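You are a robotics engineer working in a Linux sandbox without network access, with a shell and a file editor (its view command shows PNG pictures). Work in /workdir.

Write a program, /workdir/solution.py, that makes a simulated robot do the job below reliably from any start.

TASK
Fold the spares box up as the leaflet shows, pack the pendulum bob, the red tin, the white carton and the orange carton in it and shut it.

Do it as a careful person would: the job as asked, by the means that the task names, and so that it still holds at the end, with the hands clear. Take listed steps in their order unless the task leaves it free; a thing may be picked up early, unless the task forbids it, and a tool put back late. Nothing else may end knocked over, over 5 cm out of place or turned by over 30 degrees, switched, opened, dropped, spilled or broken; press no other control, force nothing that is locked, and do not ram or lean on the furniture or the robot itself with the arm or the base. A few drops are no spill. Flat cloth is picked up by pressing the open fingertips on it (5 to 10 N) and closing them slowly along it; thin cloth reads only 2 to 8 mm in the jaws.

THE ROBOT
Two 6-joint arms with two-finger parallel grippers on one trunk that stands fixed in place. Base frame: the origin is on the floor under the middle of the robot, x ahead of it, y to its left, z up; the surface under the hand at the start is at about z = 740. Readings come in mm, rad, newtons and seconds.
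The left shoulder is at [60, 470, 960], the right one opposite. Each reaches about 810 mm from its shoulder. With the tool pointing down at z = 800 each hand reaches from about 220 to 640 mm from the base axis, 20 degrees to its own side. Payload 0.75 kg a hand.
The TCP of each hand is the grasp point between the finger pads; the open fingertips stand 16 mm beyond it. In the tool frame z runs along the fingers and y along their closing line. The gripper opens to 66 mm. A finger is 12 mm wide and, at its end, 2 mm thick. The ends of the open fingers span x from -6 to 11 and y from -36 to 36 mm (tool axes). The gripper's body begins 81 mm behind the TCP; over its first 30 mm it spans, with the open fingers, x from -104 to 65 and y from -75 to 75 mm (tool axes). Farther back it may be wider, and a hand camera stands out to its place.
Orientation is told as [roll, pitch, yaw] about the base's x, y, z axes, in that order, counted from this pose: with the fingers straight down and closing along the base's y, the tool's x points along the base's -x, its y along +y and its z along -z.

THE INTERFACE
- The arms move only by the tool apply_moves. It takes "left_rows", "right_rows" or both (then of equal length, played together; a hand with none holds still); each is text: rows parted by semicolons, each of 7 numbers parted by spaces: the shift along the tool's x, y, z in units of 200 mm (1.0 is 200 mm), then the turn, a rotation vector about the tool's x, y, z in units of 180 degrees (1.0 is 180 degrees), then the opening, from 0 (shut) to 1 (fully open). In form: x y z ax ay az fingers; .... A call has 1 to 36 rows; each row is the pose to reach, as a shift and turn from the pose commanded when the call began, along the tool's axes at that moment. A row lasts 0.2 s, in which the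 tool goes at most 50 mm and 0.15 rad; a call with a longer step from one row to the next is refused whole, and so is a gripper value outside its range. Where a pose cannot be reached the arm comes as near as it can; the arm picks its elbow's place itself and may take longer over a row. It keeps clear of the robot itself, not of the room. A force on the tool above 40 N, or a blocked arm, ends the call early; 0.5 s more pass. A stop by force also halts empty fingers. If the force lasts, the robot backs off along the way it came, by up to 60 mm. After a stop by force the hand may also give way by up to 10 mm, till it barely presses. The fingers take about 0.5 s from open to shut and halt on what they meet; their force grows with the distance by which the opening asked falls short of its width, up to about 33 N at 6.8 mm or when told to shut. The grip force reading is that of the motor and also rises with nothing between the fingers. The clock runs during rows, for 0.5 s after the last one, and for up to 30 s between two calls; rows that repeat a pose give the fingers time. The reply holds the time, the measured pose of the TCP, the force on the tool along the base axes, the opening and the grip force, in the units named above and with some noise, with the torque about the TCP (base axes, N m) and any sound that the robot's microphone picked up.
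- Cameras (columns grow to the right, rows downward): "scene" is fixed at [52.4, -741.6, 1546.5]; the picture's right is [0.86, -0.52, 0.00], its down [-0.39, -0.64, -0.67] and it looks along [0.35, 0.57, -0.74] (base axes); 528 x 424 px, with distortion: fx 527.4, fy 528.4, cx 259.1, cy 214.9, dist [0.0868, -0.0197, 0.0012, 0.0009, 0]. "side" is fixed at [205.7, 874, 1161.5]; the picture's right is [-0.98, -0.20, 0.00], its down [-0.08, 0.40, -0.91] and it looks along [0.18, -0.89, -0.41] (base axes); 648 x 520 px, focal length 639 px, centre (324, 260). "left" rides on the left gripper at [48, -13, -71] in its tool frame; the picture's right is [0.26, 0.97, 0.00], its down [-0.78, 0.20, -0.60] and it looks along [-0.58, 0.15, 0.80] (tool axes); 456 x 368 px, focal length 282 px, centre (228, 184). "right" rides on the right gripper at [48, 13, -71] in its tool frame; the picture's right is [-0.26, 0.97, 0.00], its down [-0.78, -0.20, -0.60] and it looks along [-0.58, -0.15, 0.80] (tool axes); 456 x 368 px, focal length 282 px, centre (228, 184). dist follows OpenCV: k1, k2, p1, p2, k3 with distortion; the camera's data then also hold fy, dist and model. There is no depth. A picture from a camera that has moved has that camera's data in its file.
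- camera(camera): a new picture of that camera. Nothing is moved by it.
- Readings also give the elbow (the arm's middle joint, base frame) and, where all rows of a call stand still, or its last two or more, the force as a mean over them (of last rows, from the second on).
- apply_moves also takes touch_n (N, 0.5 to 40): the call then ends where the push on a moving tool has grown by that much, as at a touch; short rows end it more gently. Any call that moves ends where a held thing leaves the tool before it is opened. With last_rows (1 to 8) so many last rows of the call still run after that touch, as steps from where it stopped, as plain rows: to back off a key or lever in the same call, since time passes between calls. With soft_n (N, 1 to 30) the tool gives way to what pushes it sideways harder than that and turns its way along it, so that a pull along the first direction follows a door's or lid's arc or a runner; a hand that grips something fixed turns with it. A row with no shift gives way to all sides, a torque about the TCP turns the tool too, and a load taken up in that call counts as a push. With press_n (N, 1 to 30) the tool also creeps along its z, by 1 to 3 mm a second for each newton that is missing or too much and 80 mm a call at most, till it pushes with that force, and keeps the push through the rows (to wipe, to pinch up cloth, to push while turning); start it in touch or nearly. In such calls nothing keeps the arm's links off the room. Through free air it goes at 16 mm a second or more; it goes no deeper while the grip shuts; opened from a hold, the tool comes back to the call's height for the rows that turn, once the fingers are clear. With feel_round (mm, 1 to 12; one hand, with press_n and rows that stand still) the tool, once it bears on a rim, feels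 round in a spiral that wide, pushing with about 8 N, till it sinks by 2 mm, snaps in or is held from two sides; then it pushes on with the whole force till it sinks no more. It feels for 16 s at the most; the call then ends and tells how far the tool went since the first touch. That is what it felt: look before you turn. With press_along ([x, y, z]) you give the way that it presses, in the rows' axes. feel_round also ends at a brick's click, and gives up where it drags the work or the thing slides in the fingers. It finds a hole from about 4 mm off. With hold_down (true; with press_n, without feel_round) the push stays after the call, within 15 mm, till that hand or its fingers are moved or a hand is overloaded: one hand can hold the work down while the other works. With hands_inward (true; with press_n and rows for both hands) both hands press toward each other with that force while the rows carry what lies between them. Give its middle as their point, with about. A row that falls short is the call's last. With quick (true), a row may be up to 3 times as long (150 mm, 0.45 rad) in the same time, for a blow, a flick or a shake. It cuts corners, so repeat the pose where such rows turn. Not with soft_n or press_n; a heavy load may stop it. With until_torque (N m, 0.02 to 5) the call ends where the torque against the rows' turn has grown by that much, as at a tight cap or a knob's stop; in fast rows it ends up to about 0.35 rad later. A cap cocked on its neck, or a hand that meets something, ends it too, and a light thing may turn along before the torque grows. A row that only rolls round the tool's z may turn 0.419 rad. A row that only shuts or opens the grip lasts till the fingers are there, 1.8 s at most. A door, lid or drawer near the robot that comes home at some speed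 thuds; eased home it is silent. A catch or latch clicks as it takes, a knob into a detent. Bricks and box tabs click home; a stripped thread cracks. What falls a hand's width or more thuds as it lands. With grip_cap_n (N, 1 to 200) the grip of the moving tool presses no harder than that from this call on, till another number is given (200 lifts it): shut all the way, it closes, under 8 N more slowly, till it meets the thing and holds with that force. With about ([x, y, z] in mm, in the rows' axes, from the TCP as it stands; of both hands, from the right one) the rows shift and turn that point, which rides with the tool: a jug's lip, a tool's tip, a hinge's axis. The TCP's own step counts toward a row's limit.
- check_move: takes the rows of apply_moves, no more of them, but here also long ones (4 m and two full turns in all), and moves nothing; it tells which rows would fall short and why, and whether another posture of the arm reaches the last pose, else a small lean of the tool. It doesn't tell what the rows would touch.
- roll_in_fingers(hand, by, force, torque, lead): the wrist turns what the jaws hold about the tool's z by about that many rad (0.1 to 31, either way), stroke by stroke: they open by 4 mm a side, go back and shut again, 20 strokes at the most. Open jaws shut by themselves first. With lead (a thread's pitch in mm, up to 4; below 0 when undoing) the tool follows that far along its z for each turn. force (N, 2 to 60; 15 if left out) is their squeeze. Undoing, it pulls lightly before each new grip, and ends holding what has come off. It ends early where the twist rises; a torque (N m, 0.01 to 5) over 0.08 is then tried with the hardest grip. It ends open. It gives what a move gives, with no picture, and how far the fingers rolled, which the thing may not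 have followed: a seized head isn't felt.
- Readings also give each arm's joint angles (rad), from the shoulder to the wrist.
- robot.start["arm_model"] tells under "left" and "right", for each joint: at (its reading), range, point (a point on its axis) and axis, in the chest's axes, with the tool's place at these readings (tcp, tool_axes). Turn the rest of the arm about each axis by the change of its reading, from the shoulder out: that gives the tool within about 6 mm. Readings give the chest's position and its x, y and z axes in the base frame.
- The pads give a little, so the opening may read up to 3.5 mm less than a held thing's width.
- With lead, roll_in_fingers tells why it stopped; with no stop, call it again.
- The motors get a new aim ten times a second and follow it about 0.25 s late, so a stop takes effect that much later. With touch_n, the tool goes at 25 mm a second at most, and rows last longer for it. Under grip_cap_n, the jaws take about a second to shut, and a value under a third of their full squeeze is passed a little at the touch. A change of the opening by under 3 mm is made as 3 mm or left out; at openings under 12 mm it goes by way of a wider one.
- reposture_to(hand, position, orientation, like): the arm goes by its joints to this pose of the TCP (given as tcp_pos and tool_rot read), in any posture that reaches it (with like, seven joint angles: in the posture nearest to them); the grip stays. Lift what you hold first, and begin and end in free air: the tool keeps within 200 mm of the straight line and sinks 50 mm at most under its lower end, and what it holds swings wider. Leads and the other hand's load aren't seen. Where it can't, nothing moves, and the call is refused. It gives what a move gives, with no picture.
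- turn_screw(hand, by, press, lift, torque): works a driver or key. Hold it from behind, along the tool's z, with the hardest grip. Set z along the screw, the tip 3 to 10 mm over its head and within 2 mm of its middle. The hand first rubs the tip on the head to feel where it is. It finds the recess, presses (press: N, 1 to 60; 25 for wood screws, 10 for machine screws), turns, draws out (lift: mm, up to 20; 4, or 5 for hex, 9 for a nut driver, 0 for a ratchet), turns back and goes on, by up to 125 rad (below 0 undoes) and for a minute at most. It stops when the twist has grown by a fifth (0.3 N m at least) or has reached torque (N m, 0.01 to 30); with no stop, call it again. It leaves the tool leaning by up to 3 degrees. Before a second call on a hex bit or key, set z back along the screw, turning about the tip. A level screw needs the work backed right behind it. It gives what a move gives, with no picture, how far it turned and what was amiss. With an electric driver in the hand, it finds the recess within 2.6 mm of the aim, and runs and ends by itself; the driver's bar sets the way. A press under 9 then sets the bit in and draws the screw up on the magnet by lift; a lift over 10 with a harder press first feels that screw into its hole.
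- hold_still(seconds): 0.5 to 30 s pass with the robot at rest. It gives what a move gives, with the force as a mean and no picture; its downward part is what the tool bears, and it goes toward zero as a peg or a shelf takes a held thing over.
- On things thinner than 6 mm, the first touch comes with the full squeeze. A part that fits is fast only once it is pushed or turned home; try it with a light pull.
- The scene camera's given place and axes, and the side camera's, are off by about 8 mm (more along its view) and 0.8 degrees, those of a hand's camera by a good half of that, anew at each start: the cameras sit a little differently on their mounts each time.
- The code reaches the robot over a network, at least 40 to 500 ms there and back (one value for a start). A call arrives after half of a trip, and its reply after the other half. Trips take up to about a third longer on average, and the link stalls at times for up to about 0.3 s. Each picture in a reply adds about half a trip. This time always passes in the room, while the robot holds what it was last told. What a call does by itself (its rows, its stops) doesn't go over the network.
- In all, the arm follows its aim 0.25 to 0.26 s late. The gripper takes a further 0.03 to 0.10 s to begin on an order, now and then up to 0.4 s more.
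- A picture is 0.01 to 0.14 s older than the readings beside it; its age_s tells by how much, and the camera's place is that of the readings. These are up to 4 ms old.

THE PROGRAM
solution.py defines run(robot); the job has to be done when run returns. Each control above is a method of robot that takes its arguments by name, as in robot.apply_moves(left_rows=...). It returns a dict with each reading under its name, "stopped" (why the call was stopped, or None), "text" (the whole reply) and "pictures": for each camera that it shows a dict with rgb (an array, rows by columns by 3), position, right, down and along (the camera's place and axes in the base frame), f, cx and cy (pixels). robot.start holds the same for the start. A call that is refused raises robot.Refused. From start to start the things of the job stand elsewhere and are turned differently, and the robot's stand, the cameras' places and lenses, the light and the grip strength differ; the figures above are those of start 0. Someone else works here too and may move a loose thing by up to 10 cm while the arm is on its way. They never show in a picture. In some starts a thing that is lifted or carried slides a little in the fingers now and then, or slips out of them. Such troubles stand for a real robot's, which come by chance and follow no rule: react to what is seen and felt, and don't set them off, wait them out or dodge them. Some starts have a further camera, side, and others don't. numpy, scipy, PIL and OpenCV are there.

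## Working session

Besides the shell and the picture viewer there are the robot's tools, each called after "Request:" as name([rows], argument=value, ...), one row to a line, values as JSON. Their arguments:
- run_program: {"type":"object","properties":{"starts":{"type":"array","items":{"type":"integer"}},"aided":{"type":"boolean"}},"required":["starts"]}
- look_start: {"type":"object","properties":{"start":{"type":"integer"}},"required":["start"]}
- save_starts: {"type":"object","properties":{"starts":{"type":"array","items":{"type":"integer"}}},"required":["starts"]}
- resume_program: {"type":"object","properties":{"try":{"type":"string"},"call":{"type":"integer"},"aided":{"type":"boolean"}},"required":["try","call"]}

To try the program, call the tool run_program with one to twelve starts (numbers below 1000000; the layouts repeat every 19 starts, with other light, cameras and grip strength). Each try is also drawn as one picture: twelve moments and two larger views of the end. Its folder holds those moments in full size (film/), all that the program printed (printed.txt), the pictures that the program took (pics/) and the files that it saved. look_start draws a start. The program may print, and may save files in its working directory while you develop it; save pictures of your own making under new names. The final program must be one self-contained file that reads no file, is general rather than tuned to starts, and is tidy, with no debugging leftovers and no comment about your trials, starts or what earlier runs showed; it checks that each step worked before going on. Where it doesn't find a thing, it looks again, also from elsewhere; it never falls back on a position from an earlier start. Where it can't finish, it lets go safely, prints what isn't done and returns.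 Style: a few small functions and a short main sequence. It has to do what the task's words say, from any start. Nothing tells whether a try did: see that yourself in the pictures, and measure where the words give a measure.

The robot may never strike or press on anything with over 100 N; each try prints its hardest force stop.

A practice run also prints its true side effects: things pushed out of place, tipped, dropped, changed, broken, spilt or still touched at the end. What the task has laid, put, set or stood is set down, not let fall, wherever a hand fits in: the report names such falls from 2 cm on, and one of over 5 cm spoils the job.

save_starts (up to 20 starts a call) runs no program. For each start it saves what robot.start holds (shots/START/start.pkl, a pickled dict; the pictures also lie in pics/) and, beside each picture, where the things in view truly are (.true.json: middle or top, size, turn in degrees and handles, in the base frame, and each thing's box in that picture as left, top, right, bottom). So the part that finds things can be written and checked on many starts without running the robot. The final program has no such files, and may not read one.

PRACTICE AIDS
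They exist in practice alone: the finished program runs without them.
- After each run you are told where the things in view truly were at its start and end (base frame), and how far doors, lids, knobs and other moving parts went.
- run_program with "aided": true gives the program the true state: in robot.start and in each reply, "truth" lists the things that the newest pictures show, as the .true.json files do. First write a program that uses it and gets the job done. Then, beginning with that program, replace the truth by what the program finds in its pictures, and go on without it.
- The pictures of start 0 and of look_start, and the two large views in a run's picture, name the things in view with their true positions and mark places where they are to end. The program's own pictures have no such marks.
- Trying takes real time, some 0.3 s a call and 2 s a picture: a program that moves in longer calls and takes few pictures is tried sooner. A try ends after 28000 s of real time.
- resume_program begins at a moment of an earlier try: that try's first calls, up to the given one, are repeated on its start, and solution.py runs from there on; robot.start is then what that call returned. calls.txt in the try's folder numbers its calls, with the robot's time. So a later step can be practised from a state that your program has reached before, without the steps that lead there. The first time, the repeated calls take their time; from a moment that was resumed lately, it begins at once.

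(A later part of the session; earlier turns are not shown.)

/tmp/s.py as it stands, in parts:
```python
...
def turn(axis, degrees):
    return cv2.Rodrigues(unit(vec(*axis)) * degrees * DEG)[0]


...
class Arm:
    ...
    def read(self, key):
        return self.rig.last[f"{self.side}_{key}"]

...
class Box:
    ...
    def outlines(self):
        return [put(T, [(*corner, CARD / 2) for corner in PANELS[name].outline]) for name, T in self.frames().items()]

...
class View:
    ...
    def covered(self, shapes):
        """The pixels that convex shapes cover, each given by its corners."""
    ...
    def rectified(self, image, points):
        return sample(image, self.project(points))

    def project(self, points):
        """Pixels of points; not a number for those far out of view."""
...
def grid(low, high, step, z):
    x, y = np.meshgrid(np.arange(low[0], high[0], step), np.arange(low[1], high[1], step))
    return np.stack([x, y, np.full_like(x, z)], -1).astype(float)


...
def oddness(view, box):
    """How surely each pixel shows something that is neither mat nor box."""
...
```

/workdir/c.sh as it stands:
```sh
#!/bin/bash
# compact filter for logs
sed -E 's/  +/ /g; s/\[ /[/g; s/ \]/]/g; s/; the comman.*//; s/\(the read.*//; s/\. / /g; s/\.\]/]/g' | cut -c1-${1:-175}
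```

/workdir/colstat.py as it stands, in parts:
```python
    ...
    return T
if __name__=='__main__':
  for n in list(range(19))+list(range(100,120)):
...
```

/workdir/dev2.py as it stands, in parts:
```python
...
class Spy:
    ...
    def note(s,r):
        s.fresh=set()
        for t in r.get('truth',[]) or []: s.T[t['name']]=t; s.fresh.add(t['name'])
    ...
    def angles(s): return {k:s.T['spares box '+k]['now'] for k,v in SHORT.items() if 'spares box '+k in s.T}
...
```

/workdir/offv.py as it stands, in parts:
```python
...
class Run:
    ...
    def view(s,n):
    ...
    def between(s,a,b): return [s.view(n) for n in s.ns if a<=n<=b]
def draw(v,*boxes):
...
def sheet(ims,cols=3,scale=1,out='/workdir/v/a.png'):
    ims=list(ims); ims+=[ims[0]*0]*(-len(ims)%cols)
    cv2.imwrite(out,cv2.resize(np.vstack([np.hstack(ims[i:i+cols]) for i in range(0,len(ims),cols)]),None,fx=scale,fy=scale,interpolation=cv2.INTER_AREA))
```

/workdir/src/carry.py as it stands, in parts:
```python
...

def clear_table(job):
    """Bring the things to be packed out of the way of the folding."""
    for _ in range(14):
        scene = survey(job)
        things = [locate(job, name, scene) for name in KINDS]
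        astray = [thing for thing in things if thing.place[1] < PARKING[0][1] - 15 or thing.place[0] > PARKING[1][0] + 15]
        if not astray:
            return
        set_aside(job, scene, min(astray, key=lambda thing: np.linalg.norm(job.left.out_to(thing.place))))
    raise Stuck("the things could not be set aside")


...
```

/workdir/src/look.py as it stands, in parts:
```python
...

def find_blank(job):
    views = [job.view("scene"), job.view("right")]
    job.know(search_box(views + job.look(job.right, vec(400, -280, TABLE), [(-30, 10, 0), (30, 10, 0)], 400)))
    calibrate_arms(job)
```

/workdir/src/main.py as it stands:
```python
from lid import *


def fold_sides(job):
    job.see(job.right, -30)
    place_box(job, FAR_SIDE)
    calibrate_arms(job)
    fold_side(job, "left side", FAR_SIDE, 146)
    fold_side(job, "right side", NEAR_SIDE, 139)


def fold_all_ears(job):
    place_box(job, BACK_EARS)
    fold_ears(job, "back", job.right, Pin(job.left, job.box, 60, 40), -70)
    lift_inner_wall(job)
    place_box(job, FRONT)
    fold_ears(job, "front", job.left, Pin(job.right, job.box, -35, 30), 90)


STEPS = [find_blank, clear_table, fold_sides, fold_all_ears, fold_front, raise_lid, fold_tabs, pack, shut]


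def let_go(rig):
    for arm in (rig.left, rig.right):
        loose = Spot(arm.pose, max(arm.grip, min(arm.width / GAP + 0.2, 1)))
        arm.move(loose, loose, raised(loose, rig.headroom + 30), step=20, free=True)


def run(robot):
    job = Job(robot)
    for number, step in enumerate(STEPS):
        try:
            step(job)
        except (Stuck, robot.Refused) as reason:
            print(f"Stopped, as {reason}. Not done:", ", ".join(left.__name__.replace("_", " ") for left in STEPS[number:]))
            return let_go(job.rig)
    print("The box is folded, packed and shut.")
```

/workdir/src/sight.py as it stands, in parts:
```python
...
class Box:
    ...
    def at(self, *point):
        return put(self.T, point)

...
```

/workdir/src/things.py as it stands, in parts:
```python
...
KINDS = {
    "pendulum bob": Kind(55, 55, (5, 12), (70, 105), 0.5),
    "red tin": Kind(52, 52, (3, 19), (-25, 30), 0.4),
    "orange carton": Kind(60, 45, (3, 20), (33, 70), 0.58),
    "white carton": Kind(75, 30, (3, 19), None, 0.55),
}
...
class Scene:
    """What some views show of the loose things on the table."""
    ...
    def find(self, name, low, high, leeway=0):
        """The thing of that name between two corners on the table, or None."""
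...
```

```bash
cd /workdir && cat offv.py t9.py t11.py; sed -n '/fold_all_ears done/,$p' runs/097_start29/log.txt | ./c.sh 170
```

```text
# offline: rebuild the views of a run
import sys,pickle,glob,os
sys.path.insert(0,'/workdir/src')
from main import *
np.set_printoptions(precision=1,suppress=True,linewidth=200)
class Fake:
    def __init__(s,st): s.start=st
class Run:
    def __init__(s,run=None):
        s.dir=sorted(glob.glob('/workdir/runs/%s*'%(run or '')))[-1]
        s.job=Job(Fake(pickle.load(open(s.dir+'/start.pkl','rb'))))
        s.ns=sorted(int(f[:4]) for f in os.listdir(s.dir+'/views'))
    def view(s,n):
        d=pickle.load(open(s.dir+'/views/%04d.pkl'%n,'rb')); p={**d['picture'],'rgb':cv2.imdecode(d['picture']['rgb'],1)}
        a=getattr(s.job.rig,d['name'],None)
        if a:
            q=np.zeros(7); q[JOINTS]=d['q']; s.job.rig.last={**s.job.rig.last,a.side+'_joint angles':q,a.side+'_grip_width':d['width']}; a.errors=d['errors']
        v=View(p,d['gains'],a); v.d=d; v.n=n
        v.box=d['box'] and Box(*d['box'])
        if 'spares box' in d['T']:
            b=d['T']['spares box']; v.true=Box(d['G']@frame([*b['centre'][:2],740],turn(Z,b['yaw']+180)),{k:d['T']['spares box '+k]['now'] for k in CREASES if 'spares box '+k in d['T']})
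        return v
    def between(s,a,b): return [s.view(n) for n in s.ns if a<=n<=b]
def draw(v,*boxes):
    im=np.ascontiguousarray(v.picture['rgb'][...,::-1])
    for box,c in zip(boxes,[(0,255,0),(0,0,255),(255,255,0)]):
        for o in box.outlines():
            p=v.project(o)
            if np.isfinite(p).all(): cv2.polylines(im,[np.int32(np.clip(p-0.5,-3000,3000)*8)],True,c,1,cv2.LINE_AA,3)
    im=cv2.resize(im,(456,368))
    if v.arm: im=np.ascontiguousarray(im[::-1,::-1])
    cv2.putText(im,str(v.n),(4,16),0,0.55,(0,255,255),2); return im
def sheet(ims,cols=3,scale=1,out='/workdir/v/a.png'):
    ims=list(ims); ims+=[ims[0]*0]*(-len(ims)%cols)
    cv2.imwrite(out,cv2.resize(np.vstack([np.hstack(ims[i:i+cols]) for i in range(0,len(ims),cols)]),None,fx=scale,fy=scale,interpolation=cv2.INTER_AREA))
from offv import *
R=Run('096_start21'); job=R.job
vs=[R.view(n) for n in R.ns if n>88][:9]; print([v.n for v in vs]); job.know(vs[0].box)
vs=R.between(90,101); sc=Scene(vs,job.box); th=sc.find('orange carton',*EVERYWHERE); print(th)
room=Room(sc,job.box,th)
for arm in job.left,job.right:
    for g in list(grasps(arm,th,room))[:3]: print(arm.side,g.width,round(g.cost),np.arccos(-g.R[2,2])/DEG,heading(g.R[:,2]))
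c=Scene(R.between(103,106),job.box); print([v.n for v in c.views],c.find(th.name,th.place-130,th.place+130,0.1))
print(room.places(*MIDDLE)[:5],len(room.places(*MIDDLE)))
arm=job.left; thing=c.find(th.name,th.place-130,th.place+130)
print(thing, c.match(KINDS[th.name],grid(th.place-56,th.place+56,1,TABLE),range(67,84))[0])
for g in list(grasps(arm,thing,room))[:2]:
    for place in room.places(*MIDDLE)[:40:8]:
        yaw = heading(arm.out_to(place) @ turn(Z, heading(arm.out_to(thing.place))))
        down = at_thing(place, turn(Z, yaw) @ g.R, g.width + 9)
        print(place,round(yaw),room.crowding(down),arm.reaches(down),arm.reaches(raised(down, TABLE + 100)))
from offv import *
import glob
errs=[]
for f in sorted(glob.glob('runs/09[16]_*/state_*.pkl')):
    S=pickle.load(open(f,'rb'))
    if S['step']==1: errs.append((S['left']['errors'],S['right']['errors']))
pickle.dump(errs,open('errs.pkl','wb'))
R=Run('096_start23'); job=R.job; L,Rr=job.left,job.right
print('crease by left: least tilt range over',len(errs),'calibrations')
for y in (-100,-70,-40,-10):
  for aside in (0,8):
    out=[]
    for e in errs:
        L.errors=e[0]; box=Box(frame((368,y,TABLE),turn(Z,-3))); fr=Front(L,box,(132,3),-1,5,10,aside)
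        ok=[t for t in range(-45,50,5) if L.reaches(fr.spot((133,3),-1,5,10,aside),fr.spot((133,3),-1,5,-t,aside))]
        out.append((min(ok),max(ok)))
    print(y,aside,np.max(out,0)[0],np.min(out,0)[1],np.max(out,0)[1])
def tab(arm,box,name,point,slant,flip,goal,rise):
    def spot(bend, width, back=0, lift=0):
        up = rise * max(bend, 0) / goal
        T = box.bent({name: bend, "back wall": box.angles["back wall"] + up, "lid": box.angles["lid"] + 0.7 * up}).frames()[name]
        pointing = T[:3, :3] @ turn(Z, slant) @ Y
        return hand(put(T, (*point, CARD / 2)) - back * pointing + Z * lift, aimed(flip * T[:3, 2], pointing), width / GAP)
    way=[spot(0,40,40,40),spot(0,40,40)]+[spot(b,0) for b in np.linspace(0,goal,8)]
    q=None;m5=9
    for k,s in enumerate(way):
        q=arm.posture(s.T,q)
        if q is None: return 'x%d'%k
        m5=min(m5,q[4])
    return '%.2f'%m5
for name,(place,point,aslant,goal,rise) in TABS.items():
  for B,LID in ((14,12),(16,16),(20,12),(27,12)):
    o=[]
    for sl in aslant*vec(2,1.5,1,0.5,0,-0.5):
        res=[]
        for e in errs:
            Rr.errors=e[1]; box=Box(frame((*place,TABLE)),{'back wall':B,'lid':LID})
            res.append(min(tab(Rr,box,name,point,sl,f,goal,rise) for f in (1,-1)))
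        o.append('%+.0f:%d %s'%(sl,sum(r[0]!='x' for r in res),max(res)))
    print(name,B,LID,' | '.join(o))
== fold_all_ears done at call 445, 1025 s, real 761 s cpu 66
452 see [0 -0.6 0.5] n341 m0.0% box 368 -104 -2 | I~12(+5) RS=77 LS=84 RF=79 LF=85
456 scoop [-3.3 180.8 2.5] [-4 149 19.7] [9 -4 -5] g 34.6 0.9 box 369 -103 -1 | F=2 T=2 I=15 RS=77 LS=84 RF=79 LF=85
459 up [-1.7 76.4 82.2] [-6.4 44.8 98.4] [-8 15 2] g 34.3 0.3 box 369 -103 -2 | F=90 T=6 I=21 RS=77 LS=83 RF=91 LF=90
467 see [-0.7 -1.4 0.2] n405 m0.3% box 369 -103 -2 | F=43(+3) T=1 I=14(-5) RS=77 LS=83 RF=79 LF=85
476 see [0.4 -1.7 0.4] n240 m0.0% box 371 -27 -2 | F~39(+7) I~14(-4) RS=77 LS=83 RF=78 LF=84
481 see [-0.4 -1.7 0.2] n262 m0.0% box 371 -27 -2 | F=39(+7) I=14(-4) RS=77 LS=83 RF=78 LF=84
484 narrow [3.3 123.7 33.9] [3.2 115 38.9] [-6 5 5] g 8.4 0.3 box 372 -32 -2 | F=40 I=14 RS=77 LS=83 RF=78 LF=84
486 flat [2.2 138.4 2.2] [2.2 129.9 7] [-5 5 18] g 8.1 4.8 box 371 -33 -2 | F=4 T=15 I=34 RS=77 LS=83 RF=78 LF=84
488 clamp [2.2 139.5 1.6] [2.2 131.1 6.5] [2 0 11] g 8.1 4.0 box 371 -33 -2 | F=4 T=15 I=34 RS=77 LS=83 RF=78 LF=84
490 bent [1.4 134.2 6.2] [1.4 130.3 3.8] [-10 12 16] g 3.0 22.7 box 372 -32 -2 | T=102 I=24 RS=77 LS=83 RF=78 LF=84
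497 see [-1.1 -1.2 0.3] n258 m0.0% box 371 -36 -2 | F=13(+17) T=62(-22) I=14(-14) RS=77 LS=83 RF=78 LF=84
506 see [-1.4 -1.5 0.4] n235 m0.1% box 371 -20 -2 | F~15(+15) T~62(-22) I~14(-14) RS=77 LS=83 RF=78 LF=84
511 see [-0.8 -0.8 0] n235 m0.0% box 371 -20 -2 | F=15(+15) T=62(-22) I=14(-14) RS=77 LS=83 RF=78 LF=84
514 narrow [1.8 131.8 19] [1.7 124.1 23.4] [-3 4 5] g 7.3 0.2 box 371 -32 -2 | F=11 T=46 I=12 RS=77 LS=83 RF=78 LF=84
516 flat [-1.3 137.5 1.8] [-1.4 129.8 6.3] [-5 5 20] g 7.3 0.1 box 371 -27 -2 | T=47 I=12 RS=77 LS=83 RF=78 LF=84
518 clamp [-0.7 134.9 3.5] [-0.7 131.4 5.5] [-1 -2 11] g 2.4 29.4 box 371 -25 -2 | T=52 I=12 RS=77 LS=83 RF=78 LF=84
520 bent [-1.1 133.7 5.5] [-1.1 130.3 3.4] [-10 11 18] g 2.4 29.0 box 371 -25 -2 | T=109 I=17 RS=77 LS=83 RF=78 LF=84
527 see [-1.3 -1.3 0.2] n260 m0.0% box 371 -27 -2 | F=13(+25) T=65(-37) I=13(-13) RS=77 LS=83 RF=78 LF=84
531 see [-1.2 -1.7 0.3] n261 m0.0% box 371 -27 -2 | F=13(+25) T=65(-37) I=13(-13) RS=77 LS=83 RF=78 LF=84
534 narrow [2 127.1 27.6] [1.9 119.4 32.1] [-6 5 5] g 7.3 1.0 box 370 -44 -2 | F=11 T=52 I=10 RS=77 LS=83 RF=78 LF=84
536 flat [0.9 134.6 2.3] [0.8 125.9 7.4] [-6 3 15] g 8.4 3.7 box 370 -43 -2 | T=31 I=16 RS=77 LS=83 RF=78 LF=84
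538 clamp [0.9 134.6 2.3] [0.8 125.9 7.4] [7 -6 7] g 8.4 3.7 box 370 -43 -2 | T=31 I=16 RS=77 LS=83 RF=78 LF=84
540 bent [-0.2 126.5 9.9] [-0.2 123.6 8.1] [-7 7 16] g 1.9 28.6 box 370 -39 -2 | T=94 I=27 RS=77 LS=83 RF=78 LF=84
547 see [-1.4 -1.3 -0.4] n270 m0.0% box 370 -40 -1 | F=12(+17) T=58(-18) I=16(-16) RS=77 LS=83 RF=78 LF=83
556 see [-0.6 -2.3 0.4] n225 m0.0% box 369 -20 -2 | F~14(+15) T~58(-18) I~16(-16) RS=77 LS=83 RF=78 LF=83
561 see [-0.5 -1.7 0.2] n234 m0.0% box 369 -20 -2 | F=14(+15) T=58(-18) I=16(-16) RS=77 LS=83 RF=78 LF=83
564 narrow [0 131.6 23.4] [0 124.1 27.8] [-9 6 4] g 7.0 0.5 box 369 -31 -2 | F=13 T=48 I=10 RS=77 LS=83 RF=78 LF=83
566 flat [-4.3 139.3 1.6] [-4.3 131.3 6.2] [-9 8 19] g 7.6 1.0 box 368 -27 -2 | T=48 I=12 RS=77 LS=83 RF=78 LF=83
568 clamp [-4.3 136.3 2.9] [-4.3 132.8 4.9] [-2 0 8] g 2.4 28.6 box 369 -25 -2 | T=53 I=11 RS=77 LS=83 RF=78 LF=83
570 bent [-3.9 134 5.8] [-3.9 130.7 3.7] [-11 14 15] g 2.4 29.3 box 369 -25 -2 | T=112 I=13 RS=77 LS=83 RF=78 LF=83
577 see [-1.8 -1.1 0.4] n263 m0.0% box 370 -29 -2 | F=12(+25) T=66(-38) I=12(-12) RS=77 LS=83 RF=78 LF=83
581 see [-1.9 -0.9 0.3] n264 m0.0% box 370 -29 -2 | F=12(+25) T=66(-38) I=12(-12) RS=77 LS=83 RF=78 LF=83
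584 narrow [2.3 127.8 27] [2.3 119.9 31.6] [-7 6 4] g 7.6 0.5 box 369 -49 -2 | F=10 T=48 I=12 RS=77 LS=83 RF=78 LF=83
586 flat [0.2 132.5 2.2] [0.1 123.8 7.2] [-1 -1 13] g 8.4 3.4 box 369 -47 -2 | T=28 I=19 RS=77 LS=83 RF=78 LF=83
588 clamp [0.2 132.5 2.2] [0.1 123.8 7.2] [8 -9 5] g 8.4 3.3 box 369 -46 -2 | T=28 I=19 RS=77 LS=83 RF=78 LF=83
590 bent [0.1 124.8 10.3] [0 121.4 8.2] [-6 5 17] g 2.4 12.7 box 369 -43 -2 | T=91 I=28 RS=77 LS=83 RF=78 LF=83
597 see [-1.5 -0.5 0.3] n260 m0.0% box 369 -42 -2 | F=13(+16) T=56(-16) I=16(-16) RS=77 LS=83 RF=78 LF=83
606 see [-1.3 -0.7 0.5] n227 m0.0% box 368 -23 -2 | F~15(+14) T~56(-16) I~16(-16) RS=77 LS=83 RF=78 LF=83
611 see [-1.2 -1 0.2] n235 m0.0% box 368 -23 -2 | F=15(+14) T=56(-16) I=16(-16) RS=77 LS=83 RF=78 LF=83
614 narrow [0.2 128.7 23.1] [0.2 121 27.6] [-8 5 5] g 7.3 0.0 box 367 -38 -2 | F=12 T=46 I=12 RS=77 LS=83 RF=77 LF=83
616 flat [-1.1 134.2 1.8] [-1.2 126.8 6.1] [-5 3 16] g 7.0 0.9 box 367 -35 -2 | T=39 I=16 RS=77 LS=83 RF=77 LF=83
618 clamp [-1.9 131.3 4.2] [-1.9 127.8 6.2] [0 -3 5] g 2.4 28.6 box 367 -33 -2 | T=45 I=17 RS=77 LS=83 RF=77 LF=83
620 bent [-1.9 128.9 6.9] [-1.9 125.5 4.8] [-9 11 14] g 2.4 29.2 box 367 -32 -2 | T=108 I=16 RS=77 LS=83 RF=77 LF=83
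627 see [-1.7 -0.9 0.3] n259 m0.0% box 368 -34 -2 | F=12(+18) T=63(-23) I=15(-15) RS=77 LS=83 RF=77 LF=83
636 see [-1.8 -0.8 0.4] n192 m0.0% box 368 -19 -2 | F~14(+16) T~62(-22) I~15(-15) RS=77 LS=83 RF=77 LF=83
641 see [-1.2 -0.6 0.1] n195 m0.0% box 368 -19 -2 | F=14(+16) T=62(-22) I=15(-15) RS=77 LS=83 RF=77 LF=83
644 narrow [-0.1 130.7 21.6] [-0.1 123.3 25.9] [-7 5 5] g 7.0 0.2 box 368 -30 -2 | F=11 T=50 I=10 RS=77 LS=83 RF=77 LF=83
646 flat [-1.7 136.3 1.7] [-1.8 128.6 6.1] [-3 4 19] g 7.3 1.7 box 368 -27 -2 | T=49 I=12 RS=77 LS=83 RF=77 LF=83
648 clamp [-1.2 134.3 3] [-1.2 130.9 5] [-5 1 10] g 2.4 29.4 box 368 -25 -2 | T=53 I=11 RS=77 LS=83 RF=77 LF=83
650 bent [-1.8 132.9 6] [-1.8 129.6 3.8] [-10 12 16] g 2.4 29.0 box 369 -24 -2 | T=110 I=17 RS=77 LS=83 RF=77 LF=83
657 see [-2 -1.3 0.2] n261 m0.0% box 369 -27 -2 | F=12(+18) T=64(-24) I=13(-13) RS=77 LS=83 RF=77 LF=83
661 see [-1.1 -1.2 0.2] n258 m0.0% box 369 -27 -2 | F=12(+18) T=64(-24) I=13(-13) RS=77 LS=83 RF=77 LF=83
664 narrow [0 129.9 21] [-0 122 25.6] [-4 4 5] g 7.6 0.1 box 369 -41 -2 | F=11 T=47 I=12 RS=77 LS=83 RF=77 LF=83
666 flat [-2.4 136.3 2.1] [-2.5 127.9 7] [-6 7 23] g 8.1 1.2 box 369 -37 -2 | T=48 I=12 RS=77 LS=83 RF=77 LF=83
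668 clamp [-2.1 133.6 3.1] [-2.1 130.1 5.2] [-5 0 12] g 2.4 29.2 box 369 -34 -2 | T=53 I=11 RS=77 LS=83 RF=77 LF=83
670 bent [-2.7 131.6 5.8] [-2.7 128.3 3.7] [-9 12 18] g 2.4 29.3 box 369 -34 -2 | T=109 I=17 RS=77 LS=83 RF=77 LF=83
677 see [-1.4 -1.3 0.3] n268 m0.0% box 369 -36 -2 | F=12(+21) T=64(-36) I=12(-12) RS=77 LS=83 RF=77 LF=83
STUCK in fold_front 677 the inner wall has not clicked home
```

```bash
cd /workdir && for s in 30 37 21; do echo "## $s"; sed -n '/fold_tabs done/,/pack done/p' runs/097_start$s/log.txt | ./c.sh 150; done; ls runs/097_start30
```

```text
## 30
== fold_tabs done at call 646, 1525 s, real 1119 s cpu 71
654 find orange carton [436 482] 0.62 [5.4 -10.4] dyaw -90
658 see [-0.3 -0.7 -0.7] n492 m0.0% box 365 41 1 | B=18(-3) LID~16(+4)
662 pack orange carton left [433 492] -> [337 -5] lean 0 w45 cost 3
674 find pendulum bob [202 -125] -0.00 [-128.9 -616.4] dyaw 53
674 find red tin [202 -125] -0.00 [-106.9 -515.5] dyaw 49
674 find orange carton [343 -8] 0.41 [-0.5 -0.6] dyaw 1
674 find white carton [476 123] 0.10 [151.7 -159.5] dyaw 86
682 find orange carton [345 -8] 0.58 [1.4 -1.1] dyaw 1
686 see [0.7 -0.7 -0.7] n502 m0.0% box 367 36 1 | B~18 LID~16
690 find orange carton [344 -8] 0.61 [0.4 -1.1] dyaw 1
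690 pack orange carton left [344 -8] -> [340 -10] lean 0 w45 cost 0
702 find pendulum bob [205 -130] -0.00 [-125.9 -621.4] dyaw 53
702 find red tin [205 -130] -0.00 [-103.9 -520.5] dyaw 49
702 find orange carton [335 -9] 0.49 [-1.5 -0.6] dyaw 1
702 find white carton [343 128] 0.05 [18.7 -154.5] dyaw 15
710 find white carton [328 284] 0.77 [3.5 1] dyaw -1
714 see [0.6 0.5 -0.7] n524 m0.0% box 367 36 1 | B~18 LID~15
718 find white carton [328 282] 0.89 [3.5 -1] dyaw -1
718 pack white carton left [328 282] -> [413 2] lean 8 w30 cost 8
730 find pendulum bob [205 -128] -0.00 [-126.1 -620.2] dyaw 53
730 find red tin [205 -128] -0.00 [-104.1 -519.3] dyaw 49
730 find orange carton [335 -8] 0.48 [-1.6 -0.4] dyaw 1
738 find pendulum bob [335 492] 0.80 [4 0.2] dyaw 3
742 see [0.1 0.3 -0.6] n496 m0.0% box 367 36 1 | B=18 LID~15
746 pack pendulum bob left [333 492] -> [337 62] lean 0 w55 cost 0
758 find red tin [205 -129] -0.00 [-104.5 -519.5] dyaw 49
758 find orange carton [335 -9] 0.46 [-2 -0.6] dyaw -1
766 find red tin [313 392] 0.84 [4 1.1] dyaw 49
770 see [0.4 -0.1 -0.7] n522 m0.0% box 367 36 1 | B=18(+3) LID~15
774 find red tin [322 394] 0.45 [13 3.1] dyaw 49
774 pack red tin left [322 394] -> [405 72] lean 0 w52 cost 0
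!! 776 STOP row 7 (left hand): the force on the tool passed its limit a (array([320., 391., 774]), array([-2., -0., 4]), [0.054, 0.538, -1.021])
783 find red tin [205 -129] -0.00 [-106.2 -519.8] dyaw 50
783 find orange carton [335 -10] 0.47 [-1.8 -1.9] dyaw -1
783 find white carton [416 5] 0.87 [2.3 -3.2] dyaw 0
791 find red tin [315 391] 0.85 [4 0.1] dyaw 50
795 see [0.1 -0.2 -0.8] n511 m0.0% box 367 36 1 | B=18(+3) LID~15
799 find red tin [322 391] 0.51 [11 0.1] dyaw 50
799 pack red tin left [322 391] -> [404 72] lean 0 w52 cost 0
!! 801 STOP row 7 (left hand): the force on the tool passed its limit a (array([320., 389., 775]), array([-4., 1., 5]), [0.044, 0.531, -0.997])
808 find red tin [205 -129] -0.00 [-107.5 -520] dyaw 50
808 find orange carton [336 -9] 0.46 [-1.1 -1] dyaw -1
808 find white carton [417 5] 0.86 [3 -3.3] dyaw 0
816 find red tin [316 391] 0.84 [4 0.1] dyaw 50
820 see [-0 -0.9 -0.8] n547 m0.0% box 367 36 1 | B=18(+5) LID~15(-3)
824 find red tin [323 391] 0.53 [11 0.1] dyaw 50
824 pack red tin left [323 391] -> [404 72] lean 0 w52 cost 0
!! 826 STOP row 8 (left hand): the force on the tool passed its limit a (array([319., 389., 774]), array([-5., -1., 6]), [0.044, 0.532, -0.997])
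833 find red tin [204 -130] -0.00 [-109.6 -520.7] dyaw 50
833 find orange carton [335 -9] 0.46 [-1.2 -0.8] dyaw -1
833 find white carton [416 5] 0.87 [2.9 -3.1] dyaw 0
841 find red tin [318 392] 0.86 [4 1.1] dyaw 50
845 see [0.1 -0.1 -0.7] n549 m0.0% box 367 36 1 | B=18(+4) LID~15(-4)
849 find red tin [326 391] 0.48 [12 0.1] dyaw 50
849 pack red tin left [326 391] -> [404 72] lean 0 w52 cost 0
!! 851 STOP row 7 (left hand): the force on the tool passed its limit a (array([322., 388., 775]), array([-7., 1., 2]), [0.052, 0.527, -1.0])
858 find red tin [204 -129] -0.00 [-109.5 -520.9] dyaw 51
858 find orange carton [336 -9] 0.44 [-0.1 -0.9] dyaw 1
858 find white carton [416 5] 0.86 [3 -3.2] dyaw 0
866 find red tin [318 392] 0.86 [4 0.1] dyaw 51
870 see [-0.2 0.1 -0.7] n508 m0.0% box 367 36 1 | B=18(+4) LID~15(-5)
874 find red tin [321 392] 0.74 [7 0.1] dyaw 51
874 pack red tin left [321 392] -> [404 73] lean 0 w52 cost 0
886 find red tin [409 73] 0.77 [4 -0] dyaw 65
886 find orange carton [336 -10] 0.46 [-0.3 -0.8] dyaw -1
886 find white carton [417 4] 0.79 [3.7 -3.1] dyaw 1
== pack done at call 886, 2032 s, real 1383 s cpu 87
## 37
== fold_tabs done at call 668, 1709 s, real 1215 s cpu 83
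680 see [-0.4 -0.1 -0.5] n484 m0.0% box 368 49 1 | B=18 LID~15
684 pack orange carton left [336 392] -> [336 1] lean 0 w45 cost 0
696 find pendulum bob [202 -119] -0.00 [-109.6 -409.3] dyaw 38
696 find red tin [202 -119] -0.00 [-105.4 -609] dyaw -48
696 find orange carton [341 4] 0.38 [-1.5 1] dyaw -1
696 find white carton [354 139] 0.05 [107.2 -183.8] dyaw -74
704 find orange carton [352 4] 0.40 [9.7 0.7] dyaw -3
710 find orange carton [341 4] 0.45 [-1.3 0.7] dyaw -3
717 find orange carton [342 4] 0.42 [-0.3 0.7] dyaw -1
724 find orange carton [341 4] 0.44 [-1.3 0.7] dyaw -1
730 find orange carton [341 4] 0.45 [-1.3 0.7] dyaw -1
737 find orange carton [341 4] 0.44 [-1.3 0.7] dyaw -1
744 find orange carton [341 4] 0.44 [-1.3 0.7] dyaw -1
STUCK in pack 744 the orange carton is not to be found
## 21
== fold_tabs done at call 654, 1544 s, real 1134 s cpu 78
662 find orange carton [404 557] 0.37 [7.8 -19.1] dyaw -69
668 find orange carton [404 557] 0.37 [7.8 -19.1] dyaw -69
675 find orange carton [188 285] 0.40 [-208.2 -291.1] dyaw -30
682 find orange carton [389 573] 0.62 [-7.2 -3.1] dyaw 0
686 see [-1.8 0.5 0.2] n502 m0.1% box 371 45 0 | B~14 LID~15
690 find orange carton [403 554] 0.35 [6.8 -22.1] dyaw 82
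696 find pendulum bob [203 -123] -0.00 [-112.1 -574] dyaw -1
696 find red tin [203 -82] 0.01 [-211.6 -554.1] dyaw -27
696 find orange carton [463 122] 0.02 [66.4 -454.3] dyaw 38
696 find white carton [408 128] 0.02 [37.3 -241.5] dyaw -62
704 find orange carton [388 573] 0.75 [-8.2 -3.1] dyaw -1
708 see [-2.1 0.7 0.3] n509 m0.1% box 371 45 0 | B~14 LID~15
712 find orange carton [403 558] 0.39 [6.8 -18.1] dyaw 87
718 find pendulum bob [202 -123] -0.00 [-112.3 -573.8] dyaw -11
718 find red tin [202 -78] 0.01 [-211.9 -549.9] dyaw -27
718 find orange carton [444 125] 0.02 [48.2 -451.1] dyaw 32
718 find white carton [416 131] 0.02 [46.1 -238.3] dyaw -59
726 find orange carton [389 574] 0.70 [-7.2 -2.1] dyaw 0
730 see [-2.3 0.5 0.4] n542 m0.0% box 371 45 0 | B~14 LID~15
734 find orange carton [404 556] 0.37 [7.8 -20.1] dyaw 85
740 find pendulum bob [202 -123] -0.00 [-112.5 -574] dyaw -11
740 find red tin [202 -85] 0.00 [-212.1 -557.1] dyaw -27
740 find orange carton [462 112] 0.02 [66 -464.3] dyaw -30
740 find white carton [333 133] 0.02 [-37.1 -236.5] dyaw -83
748 find orange carton [389 573] 0.74 [-7.2 -3.1] dyaw -1
752 see [-2.4 0.7 0.3] n527 m0.0% box 371 45 0 | B~14 LID~15(-3)
756 find orange carton [378 566] 0.39 [-18.2 -10.1] dyaw 33
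762 find pendulum bob [202 -123] -0.00 [-112.6 -573.8] dyaw -16
762 find red tin [202 -93] 0.00 [-212.1 -564.9] dyaw -27
762 find orange carton [449 115] 0.02 [52.9 -461] dyaw -22
762 find white carton [292 136] 0.02 [-78.2 -233.2] dyaw -81
770 find orange carton [389 574] 0.74 [-7.2 -2.1] dyaw -1
774 see [-3.2 0.2 0.5] n526 m0.0% box 371 45 0 | B~14 LID~15(-4)
778 find orange carton [389 572] 0.75 [-7.2 -4.1] dyaw 0
778 pack orange carton left [389 572] -> [335 -3] lean 0 w45 cost 2
790 find pendulum bob [201 -123] -0.00 [-113.5 -574.3] dyaw -6
790 find red tin [201 -81] 0.01 [-213 -553.4] dyaw -27
790 find orange carton [334 -1] 0.51 [-3.9 -2.1] dyaw -1
790 find white carton [335 133] 0.03 [-35.1 -236.8] dyaw -75
802 see [-2.8 1.2 0.2] n523 m0.0% box 372 44 0 | B~14(+3) LID~15(-5)
806 find white carton [367 368] 0.88 [-3.4 -1.3] dyaw 0
806 pack white carton left [367 368] -> [411 6] lean 0 w30 cost 2
818 find pendulum bob [203 -123] -0.00 [-112 -574.4] dyaw -6
818 find red tin [203 -88] 0.00 [-211.6 -560.5] dyaw -27
818 find orange carton [337 -1] 0.52 [-3.4 -2.1] dyaw -1
826 find pendulum bob [307 449] 0.68 [-7.7 -1.9] dyaw -11
830 see [-2.8 0.5 0.2] n504 m0.1% box 374 44 0 | B~15(+4) LID~15(-5)
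834 find pendulum bob [307 449] 0.74 [-7.7 -1.9] dyaw -6
834 pack pendulum bob left [307 449] -> [338 67] lean 0 w55 cost 0
846 find red tin [205 -124] -0.00 [-209.6 -596.1] dyaw -27
846 find orange carton [337 -5] 0.47 [-4.4 -4.8] dyaw 0
854 find red tin [411 472] 0.78 [-3.3 0] dyaw -27
858 see [-1.9 0.6 -0] n531 m0.0% box 374 44 0 | B~15(+4) LID~15(-6)
862 find red tin [409 471] 0.86 [-5.3 -1] dyaw -27
862 pack red tin left [409 471] -> [406 77] lean 0 w52 cost 0
874 find orange carton [338 -4] 0.48 [-3.5 -3.7] dyaw 0
874 find white carton [417 4] 0.65 [-0.6 -3] dyaw 0
== pack done at call 874, 2013 s, real 1382 s cpu 94
calls.txt
film
film.png
log.txt
pics
printed.txt
solution.py
start.pkl
state_150.pkl
state_327.pkl
state_41.pkl
state_423.pkl
state_559.pkl
state_587.pkl
state_646.pkl
state_886.pkl
state_938.pkl
views
```

```bash
cd /workdir && cat > t14.py <<'E'
from offv import *
ims=[]
for r,a,b in (('097_start30',771,774),('097_start21',687,690),('097_start37',690,696)):
    R=Run(r)
    for v in R.between(a,b):
        print(r,v.n,v.T[:3,3].round(),v.T[:3,2].round(2)*100)
        ims.append(draw(v))
        o=oddness(v,v.box); o=np.uint8(np.nan_to_num(o,nan=0.5)*255)[::-1,::-1]; ims.append(cv2.cvtColor(np.ascontiguousarray(o),cv2.COLOR_GRAY2BGR))
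sheet(ims,4,0.8)
E
python3 t14.py
```

```text
097_start30 772 [ 253.  486. 1054.] [ 27. -38. -89.]
097_start30 774 [ 254.  307. 1059.] [ 28.  34. -90.]
097_start21 688 [ 274.  604. 1029.] [ 48. -13. -87.]
097_start21 690 [ 359.  460. 1034.] [ 11.  49. -86.]
097_start37 692 [ 355.  164. 1052.] [  4. -45. -89.]
097_start37 694 [ 292.   79. 1052.] [ 31. -18. -93.]
097_start37 696 [ 261.   15. 1044.] [ 44.  12. -89.]
```

View /workdir/v/a.png

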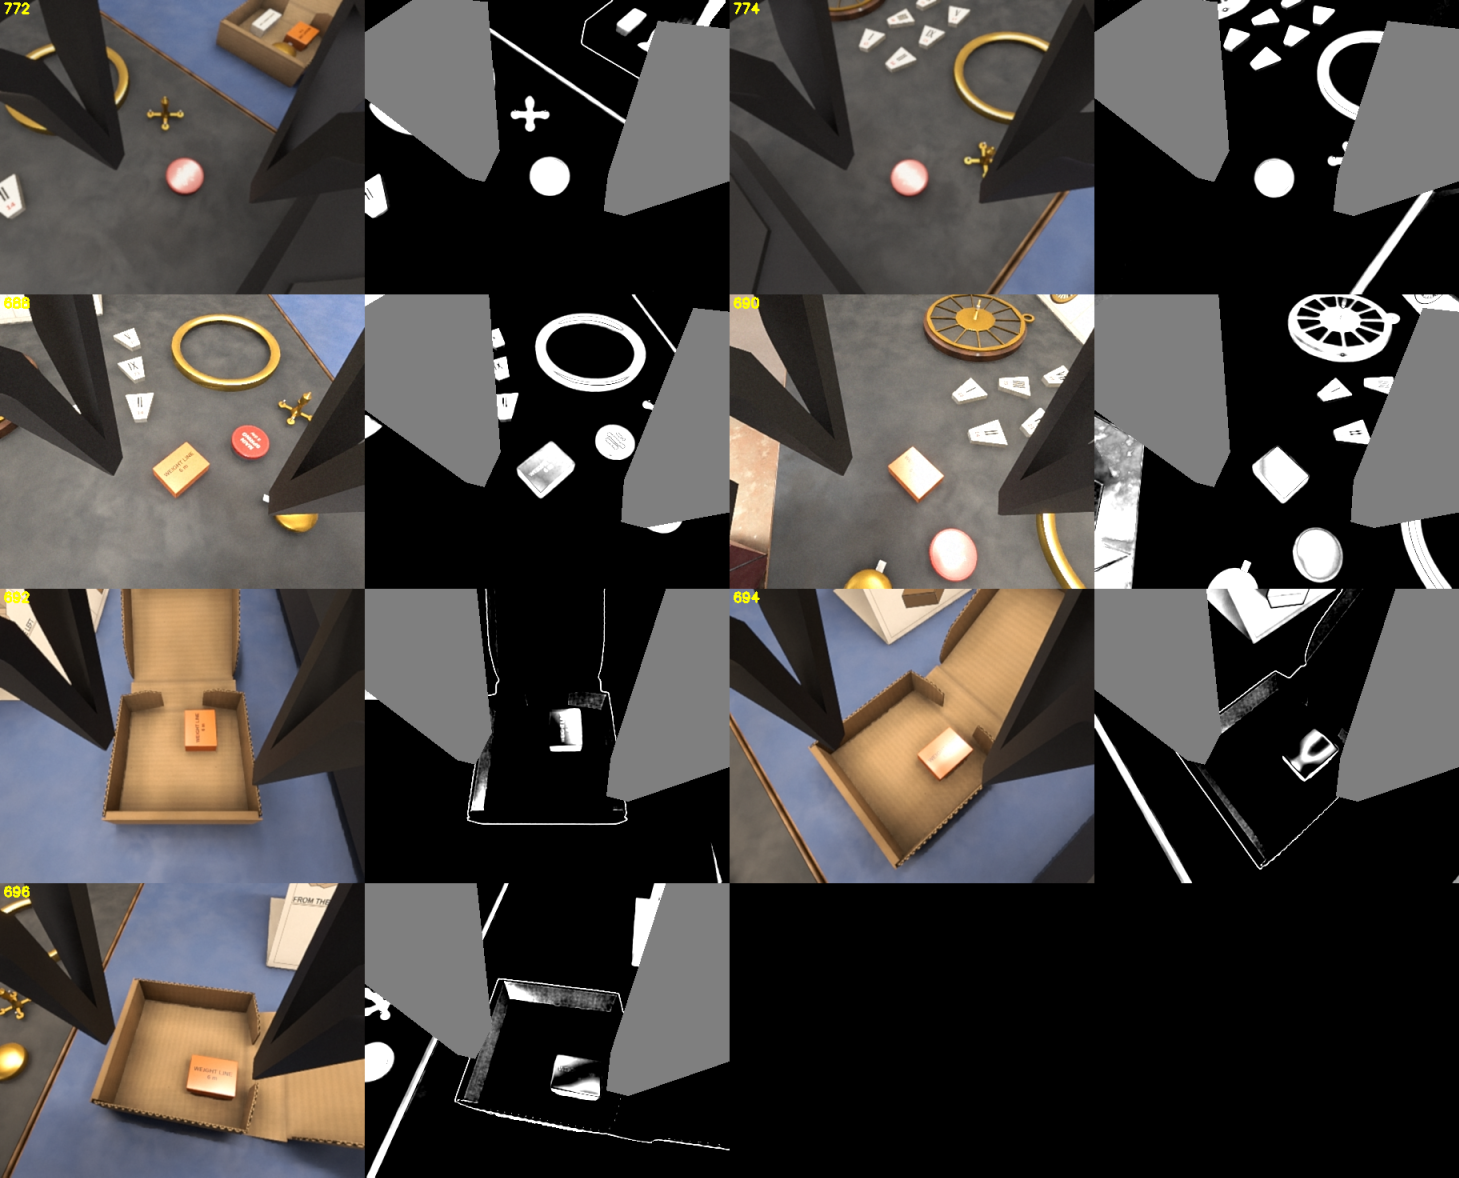

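```bash
cd /workdir && cat t8.py; cat > t15.py <<'E'
from offv import *
R=Run('097_start21'); v=R.view(688)
print(v.covered(v.box.outlines()).mean(), np.nanmedian(v.warmth), R.job.gains)
for o,n in zip(v.box.outlines(),PANELS): print(n,v.project(o).round().tolist())
R=Run('097_start37')
for n in (692,694,696):
    v=R.view(n); t=v.d['T']['orange carton']; c=put(v.d['G'],(*t['centre'][:2],763)); 
    g=grid(c-(18,18,0),c+(19,19,0),9,763); print(n); print(v.rectified(v.rgb,g).round().astype(int).reshape(5,-1))
    m=v.covered(v.box.outlines())>0; print(np.percentile(v.rgb[m&np.isfinite(v.warmth)],[50,80,90],axis=0))
E
python3 t15.py | cut -c1-200
```

```text
from offv import *
import glob
for d in sorted(glob.glob('runs/09[16]_start*')):
    R=Run(d[5:]); L=open(d+'/log.txt').read(); m=re.findall(r'(?m)^(\d+) cal ',L)
    if not m: continue
    n0=int(m[-1]); vs=[R.view(n) for n in R.ns if n>n0][:6]
    sc=Scene(vs,vs[0].box); T=vs[-1].d['T']; G=vs[-1].d['G']; out=[]
    pts=grid(*EVERYWHERE,3,TABLE)
    for name,hs in (('white carton',(19,)),('white carton',(3,19)),('white carton',(10,19)),('red tin',(3,19)),('pendulum bob',(9,)),('pendulum bob',(5,12)),('orange carton',(3,20))):
        k=KINDS[name]._replace(heights=hs); c=put(G,(*T[name]['centre'][:2],740))
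        solid=np.nan_to_num(sc.solid(pts,hs),nan=0.3); st,hue=sc.colour(pts+Z*hs[-1],7/3)
        col=st<0.2 if k.hues is None else (st>0.15)&(k.hues[0]<hue)&(hue<k.hues[1])
        S=np.max([cv2.filter2D(solid,-1,template(k,y,3))*col for y in (range(0,180,10) if k.length>k.width else (0,))],0)
        near=np.linalg.norm((pts-c)[...,:2],axis=2)<35
        out.append('%.2f/%.2f'%(S[near].max(),S[~near].max()))
    print(d[5:],*out)
0.0 -0.08198047 {'scene': array([0.9, 0.9, 1. ], dtype=float32), 'right': array([0.9, 0.9, 1. ], dtype=float32), 'left': array([0.8, 0.9, 1. ], dtype=float32), 'side': array([0.9, 0.9, 1. ], dtype=flo
base [[-166.0, 267.0], [-68.0, 251.0], [-179.0, 137.0], [-294.0, 165.0]]
left side [[-164.0, 267.0], [-207.0, 297.0], [-104.0, 280.0], [-69.0, 251.0]]
right side [[-292.0, 164.0], [-371.0, 184.0], [-249.0, 154.0], [-182.0, 137.0]]
left front ear [[-71.0, 252.0], [-103.0, 279.0], [-128.0, 259.0], [-134.0, 241.0], [-104.0, 221.0]]
right front ear [[-184.0, 138.0], [-246.0, 154.0], [-209.0, 188.0], [-179.0, 199.0], [-140.0, 183.0]]
left back ear [[-165.0, 268.0], [-205.0, 296.0], [-241.0, 279.0], [-250.0, 263.0], [-213.0, 243.0]]
right back ear [[-295.0, 165.0], [-368.0, 183.0], [-334.0, 214.0], [-303.0, 223.0], [-256.0, 206.0]]
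front wall [[-68.0, 250.0], [-103.0, 278.0], [-243.0, 155.0], [-179.0, 137.0]]
wall top [[-105.0, 276.0], [-110.0, 278.0], [-247.0, 159.0], [-240.0, 157.0]]
inner wall [[-110.0, 278.0], [-77.0, 250.0], [-86.0, 241.0], [-85.0, 238.0], [-101.0, 222.0], [-105.0, 222.0], [-145.0, 182.0], [-143.0, 179.0], [-164.0, 157.0], [-170.0, 157.0], [-183.0, 144.0], [-24
back wall [[-203.0, 278.0], [-166.0, 267.0], [-293.0, 166.0], [-341.0, 178.0]]
lid [[-380.0, 342.0], [-205.0, 276.0], [-338.0, 180.0], [-589.0, 246.0]]
left lid wing [[-372.0, 339.0], [-396.0, 360.0], [-287.0, 318.0], [-262.0, 306.0], [-242.0, 296.0], [-224.0, 287.0], [-212.0, 279.0]]
right lid wing [[-576.0, 243.0], [-634.0, 258.0], [-470.0, 215.0], [-430.0, 204.0], [-398.0, 196.0], [-369.0, 189.0], [-347.0, 183.0]]
lid flap [[-458.0, 367.0], [-384.0, 340.0], [-581.0, 249.0], [-663.0, 288.0]]
692
[[197 128  67 197 137  80 196 140  90 195 144 100 197 149 108]
 [196 132  71 197 138  82 196 143  94 197 147 104 197 154 117]
 [197 134  76 197 140  86 196 144  98 195 148 109 197 158 124]
 [197 139  82 197 141  88 196 145 100 196 152 114 197 162 131]
 [197 139  83 197 143  92 196 147 103 196 154 118 197 167 139]]
[[143.9 120.8  94.9]
 [162.2 136.4 108.6]
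 [169.3 141.2 113.3]]
694
[[197 188 180 197 214 243 197 214 255 197 211 218 197 192 180]
 [197 187 177 197 214 239 197 214 255 197 210 214 197 190 177]
 [197 182 169 197 212 224 197 214 250 197 201 198 197 182 164]
 [197 166 146 197 194 187 197 212 218 197 183 169 196 171 148]
 [196 150 120 197 170 151 197 188 178 196 169 149 197 171 147]]
[[143.5 120.9  96.5]
 [168.  142.1 114.9]
 [176.2 149.  120.9]]
696
[[197 213 239 197 205 201 197 185 168 195 163 141 197 154 115]
 [197 214 235 197 198 191 197 175 156 195 156 127 197 149 108]
 [197 210 216 197 183 167 196 163 139 192 149 117 197 144 101]
 [197 199 194 197 168 146 197 154 122 193 140 103 197 139  92]
 [197 191 180 197 159 131 197 147 109 190 138  97 197 136  86]]
[[142.4 119.9  94.8]
 [163.8 138.1 110.3]
 [169.8 142.2 114.3]]
```

```bash
cd /workdir && nproc && cat > reg.py <<'E'
# regression of the detection on saved views
from offv import *
import things, multiprocessing as mp
def groups(d):
    R=Run(d[5:]); L=open(d+'/log.txt').read(); done={k:int(n) for k,n in re.findall(r'== (\w+) done at call (\d+)',L)}
    end=max(R.ns)+1
    for phase,a,b in (('clear',done.get('find_blank'),done.get('clear_table',end)),('pack',done.get('fold_tabs'),done.get('pack',end))):
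        if a is None: continue
        ns=[n for n in R.ns if a<n<=b]; runs=[]
        for n in ns:
            if runs and n-runs[-1][-1]<=3: runs[-1].append(n)
            else: runs.append([n])
        for k,r in enumerate(runs):
            if phase=='clear':
                if len(r)>=6: yield R,'survey',r[:6]
                if len(r)==8: yield R,'close',r[-2:]
            else:
                if k: yield R,'packed',r[:3]; r=r[3:]
                if len(r)>=4: yield R,'survey',r[:4]
                if len(r)>=8 and len(r)<=10: yield R,'close',r[6:8]
def work(d):
    out=[]; hits=[]; note.hook=lambda tag,*a: hits.append(a)
    for R,kind,ns in groups(d):
        vs=[R.view(n) for n in ns]; sc=Scene(vs,vs[0].box); T=vs[-1].d['T']; G=vs[-1].d['G']; P={}
        for name in KINDS:
            t=T.get(name)
            if not t: continue
            if 'bob' in name: t=dict(t,yaw=t['yaw']+90,centre=vec(*t['centre'])-turn(Z,t['yaw'])@Y*6)
            P[name]=(put(G,(*t['centre'][:2],740)),t['yaw'])
        c=vs[0].box.at(0,0,0); inside=lambda p: abs(put(inv(vs[0].box.T),p)[:2]).max()<80 and vs[0].box.angles['front wall']>80
        if kind=='close':
            name=min(P,key=lambda k: sum(np.nan_to_num(np.linalg.norm(v.project(P[k][0])-(228,150)),nan=999) for v in vs)); qs=[(name,P[name][0]-130,P[name][0]+130)]
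        elif kind=='survey': qs=[(k,*EVERYWHERE) for k in P if not inside(P[k][0])]
        else: qs=[(k,c-110,c+110) for k in P]
        for name,lo,hi in qs:
            th=sc.find(name,lo,hi); _,place,yaw,score=hits[-1]
            e=(place-P[name][0])[:2]; dy=0 if 'tin' in name else (yaw-P[name][1]+90)%180-90
            out.append((d[5:],ns[-1],kind if kind!='packed' or inside(P[name][0]) else 'absent',name,score,e,dy,P[name][0][:2]))
    return out
if __name__=='__main__':
    cv2.setNumThreads(1)
    ds=sorted(glob.glob('runs/%s_start*'%(sys.argv[1] if len(sys.argv)>1 else '09[67]')))
    res=sum(mp.Pool().map(work,ds,1),[]); pickle.dump(res,open('reg.pkl','wb'))
    for kind in ('survey','close','packed','absent'):
        for name in KINDS:
            r=[x for x in res if x[2]==kind and x[3]==name]
            if not r: continue
            s=np.array([x[4] for x in r]); e=np.array([np.linalg.norm(x[5]) for x in r]); dy=np.abs([x[6] for x in r])
            print(kind,name,len(r),'score',(100*np.percentile(s,[0,10,50,100])).round(),*(() if kind=='absent' else ('err',np.percentile(e,[50,90,100]).round(),'yaw',np.percentile(dy,[50,90,100]).round())))
    bad=[x for x in res if x[2]!='absent' and (np.linalg.norm(x[5])>10 or abs(x[6])>15 or x[4]<(0.3 if x[2]=='packed' else KINDS[x[3]].enough))]
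    print(len(bad),'bad')
    for x in bad[:int(sys.argv[2]) if len(sys.argv)>2 else 25]: print(*x[:4],'%.2f'%x[4],x[5].round(),'%.0f'%x[6],x[7].round())
E
time OMP_NUM_THREADS=1 python3 reg.py '09[67]' 0 | ./c.sh
```

```text
2
survey pendulum bob 69 score [32 70 81 90] err [3 6 316] yaw [3 11 64]
survey red tin 80 score [58 65 81 90] err [3 5 9] yaw [0 0 0]
survey orange carton 52 score [37 66 73 90] err [2 7 21] yaw [1 2 90]
survey white carton 61 score [58 64 76 86] err [3 6 6] yaw [1 2 3]
close pendulum bob 17 score [73 80 84 91] err [2 4 8] yaw [4 5 7]
close red tin 22 score [45 51 81 89] err [3 11 13] yaw [0 0 0]
close orange carton 20 score [61 71 81 92] err [2 5 7] yaw [0 1 1]
close white carton 9 score [76 82 89 92] err [2 4 5] yaw [1 1 1]
packed pendulum bob 18 score [74 75 77 82] err [2 2 3] yaw [3 4 5]
packed red tin 7 score [77 80 82 84] err [3 4 5] yaw [0 0 0]
packed orange carton 35 score [38 46 49 58] err [2 4 6] yaw [1 2 3]
packed white carton 26 score [65 74 86 89] err [3 5 5] yaw [1 1 1]
absent pendulum bob 17 score [0 -0 0 0]
absent red tin 28 score [0 -0 -0 1]
absent white carton 9 score [3 5 8 14]
10 bad
real	0m45.619s
user	1m24.155s
sys	0m1.422s
```

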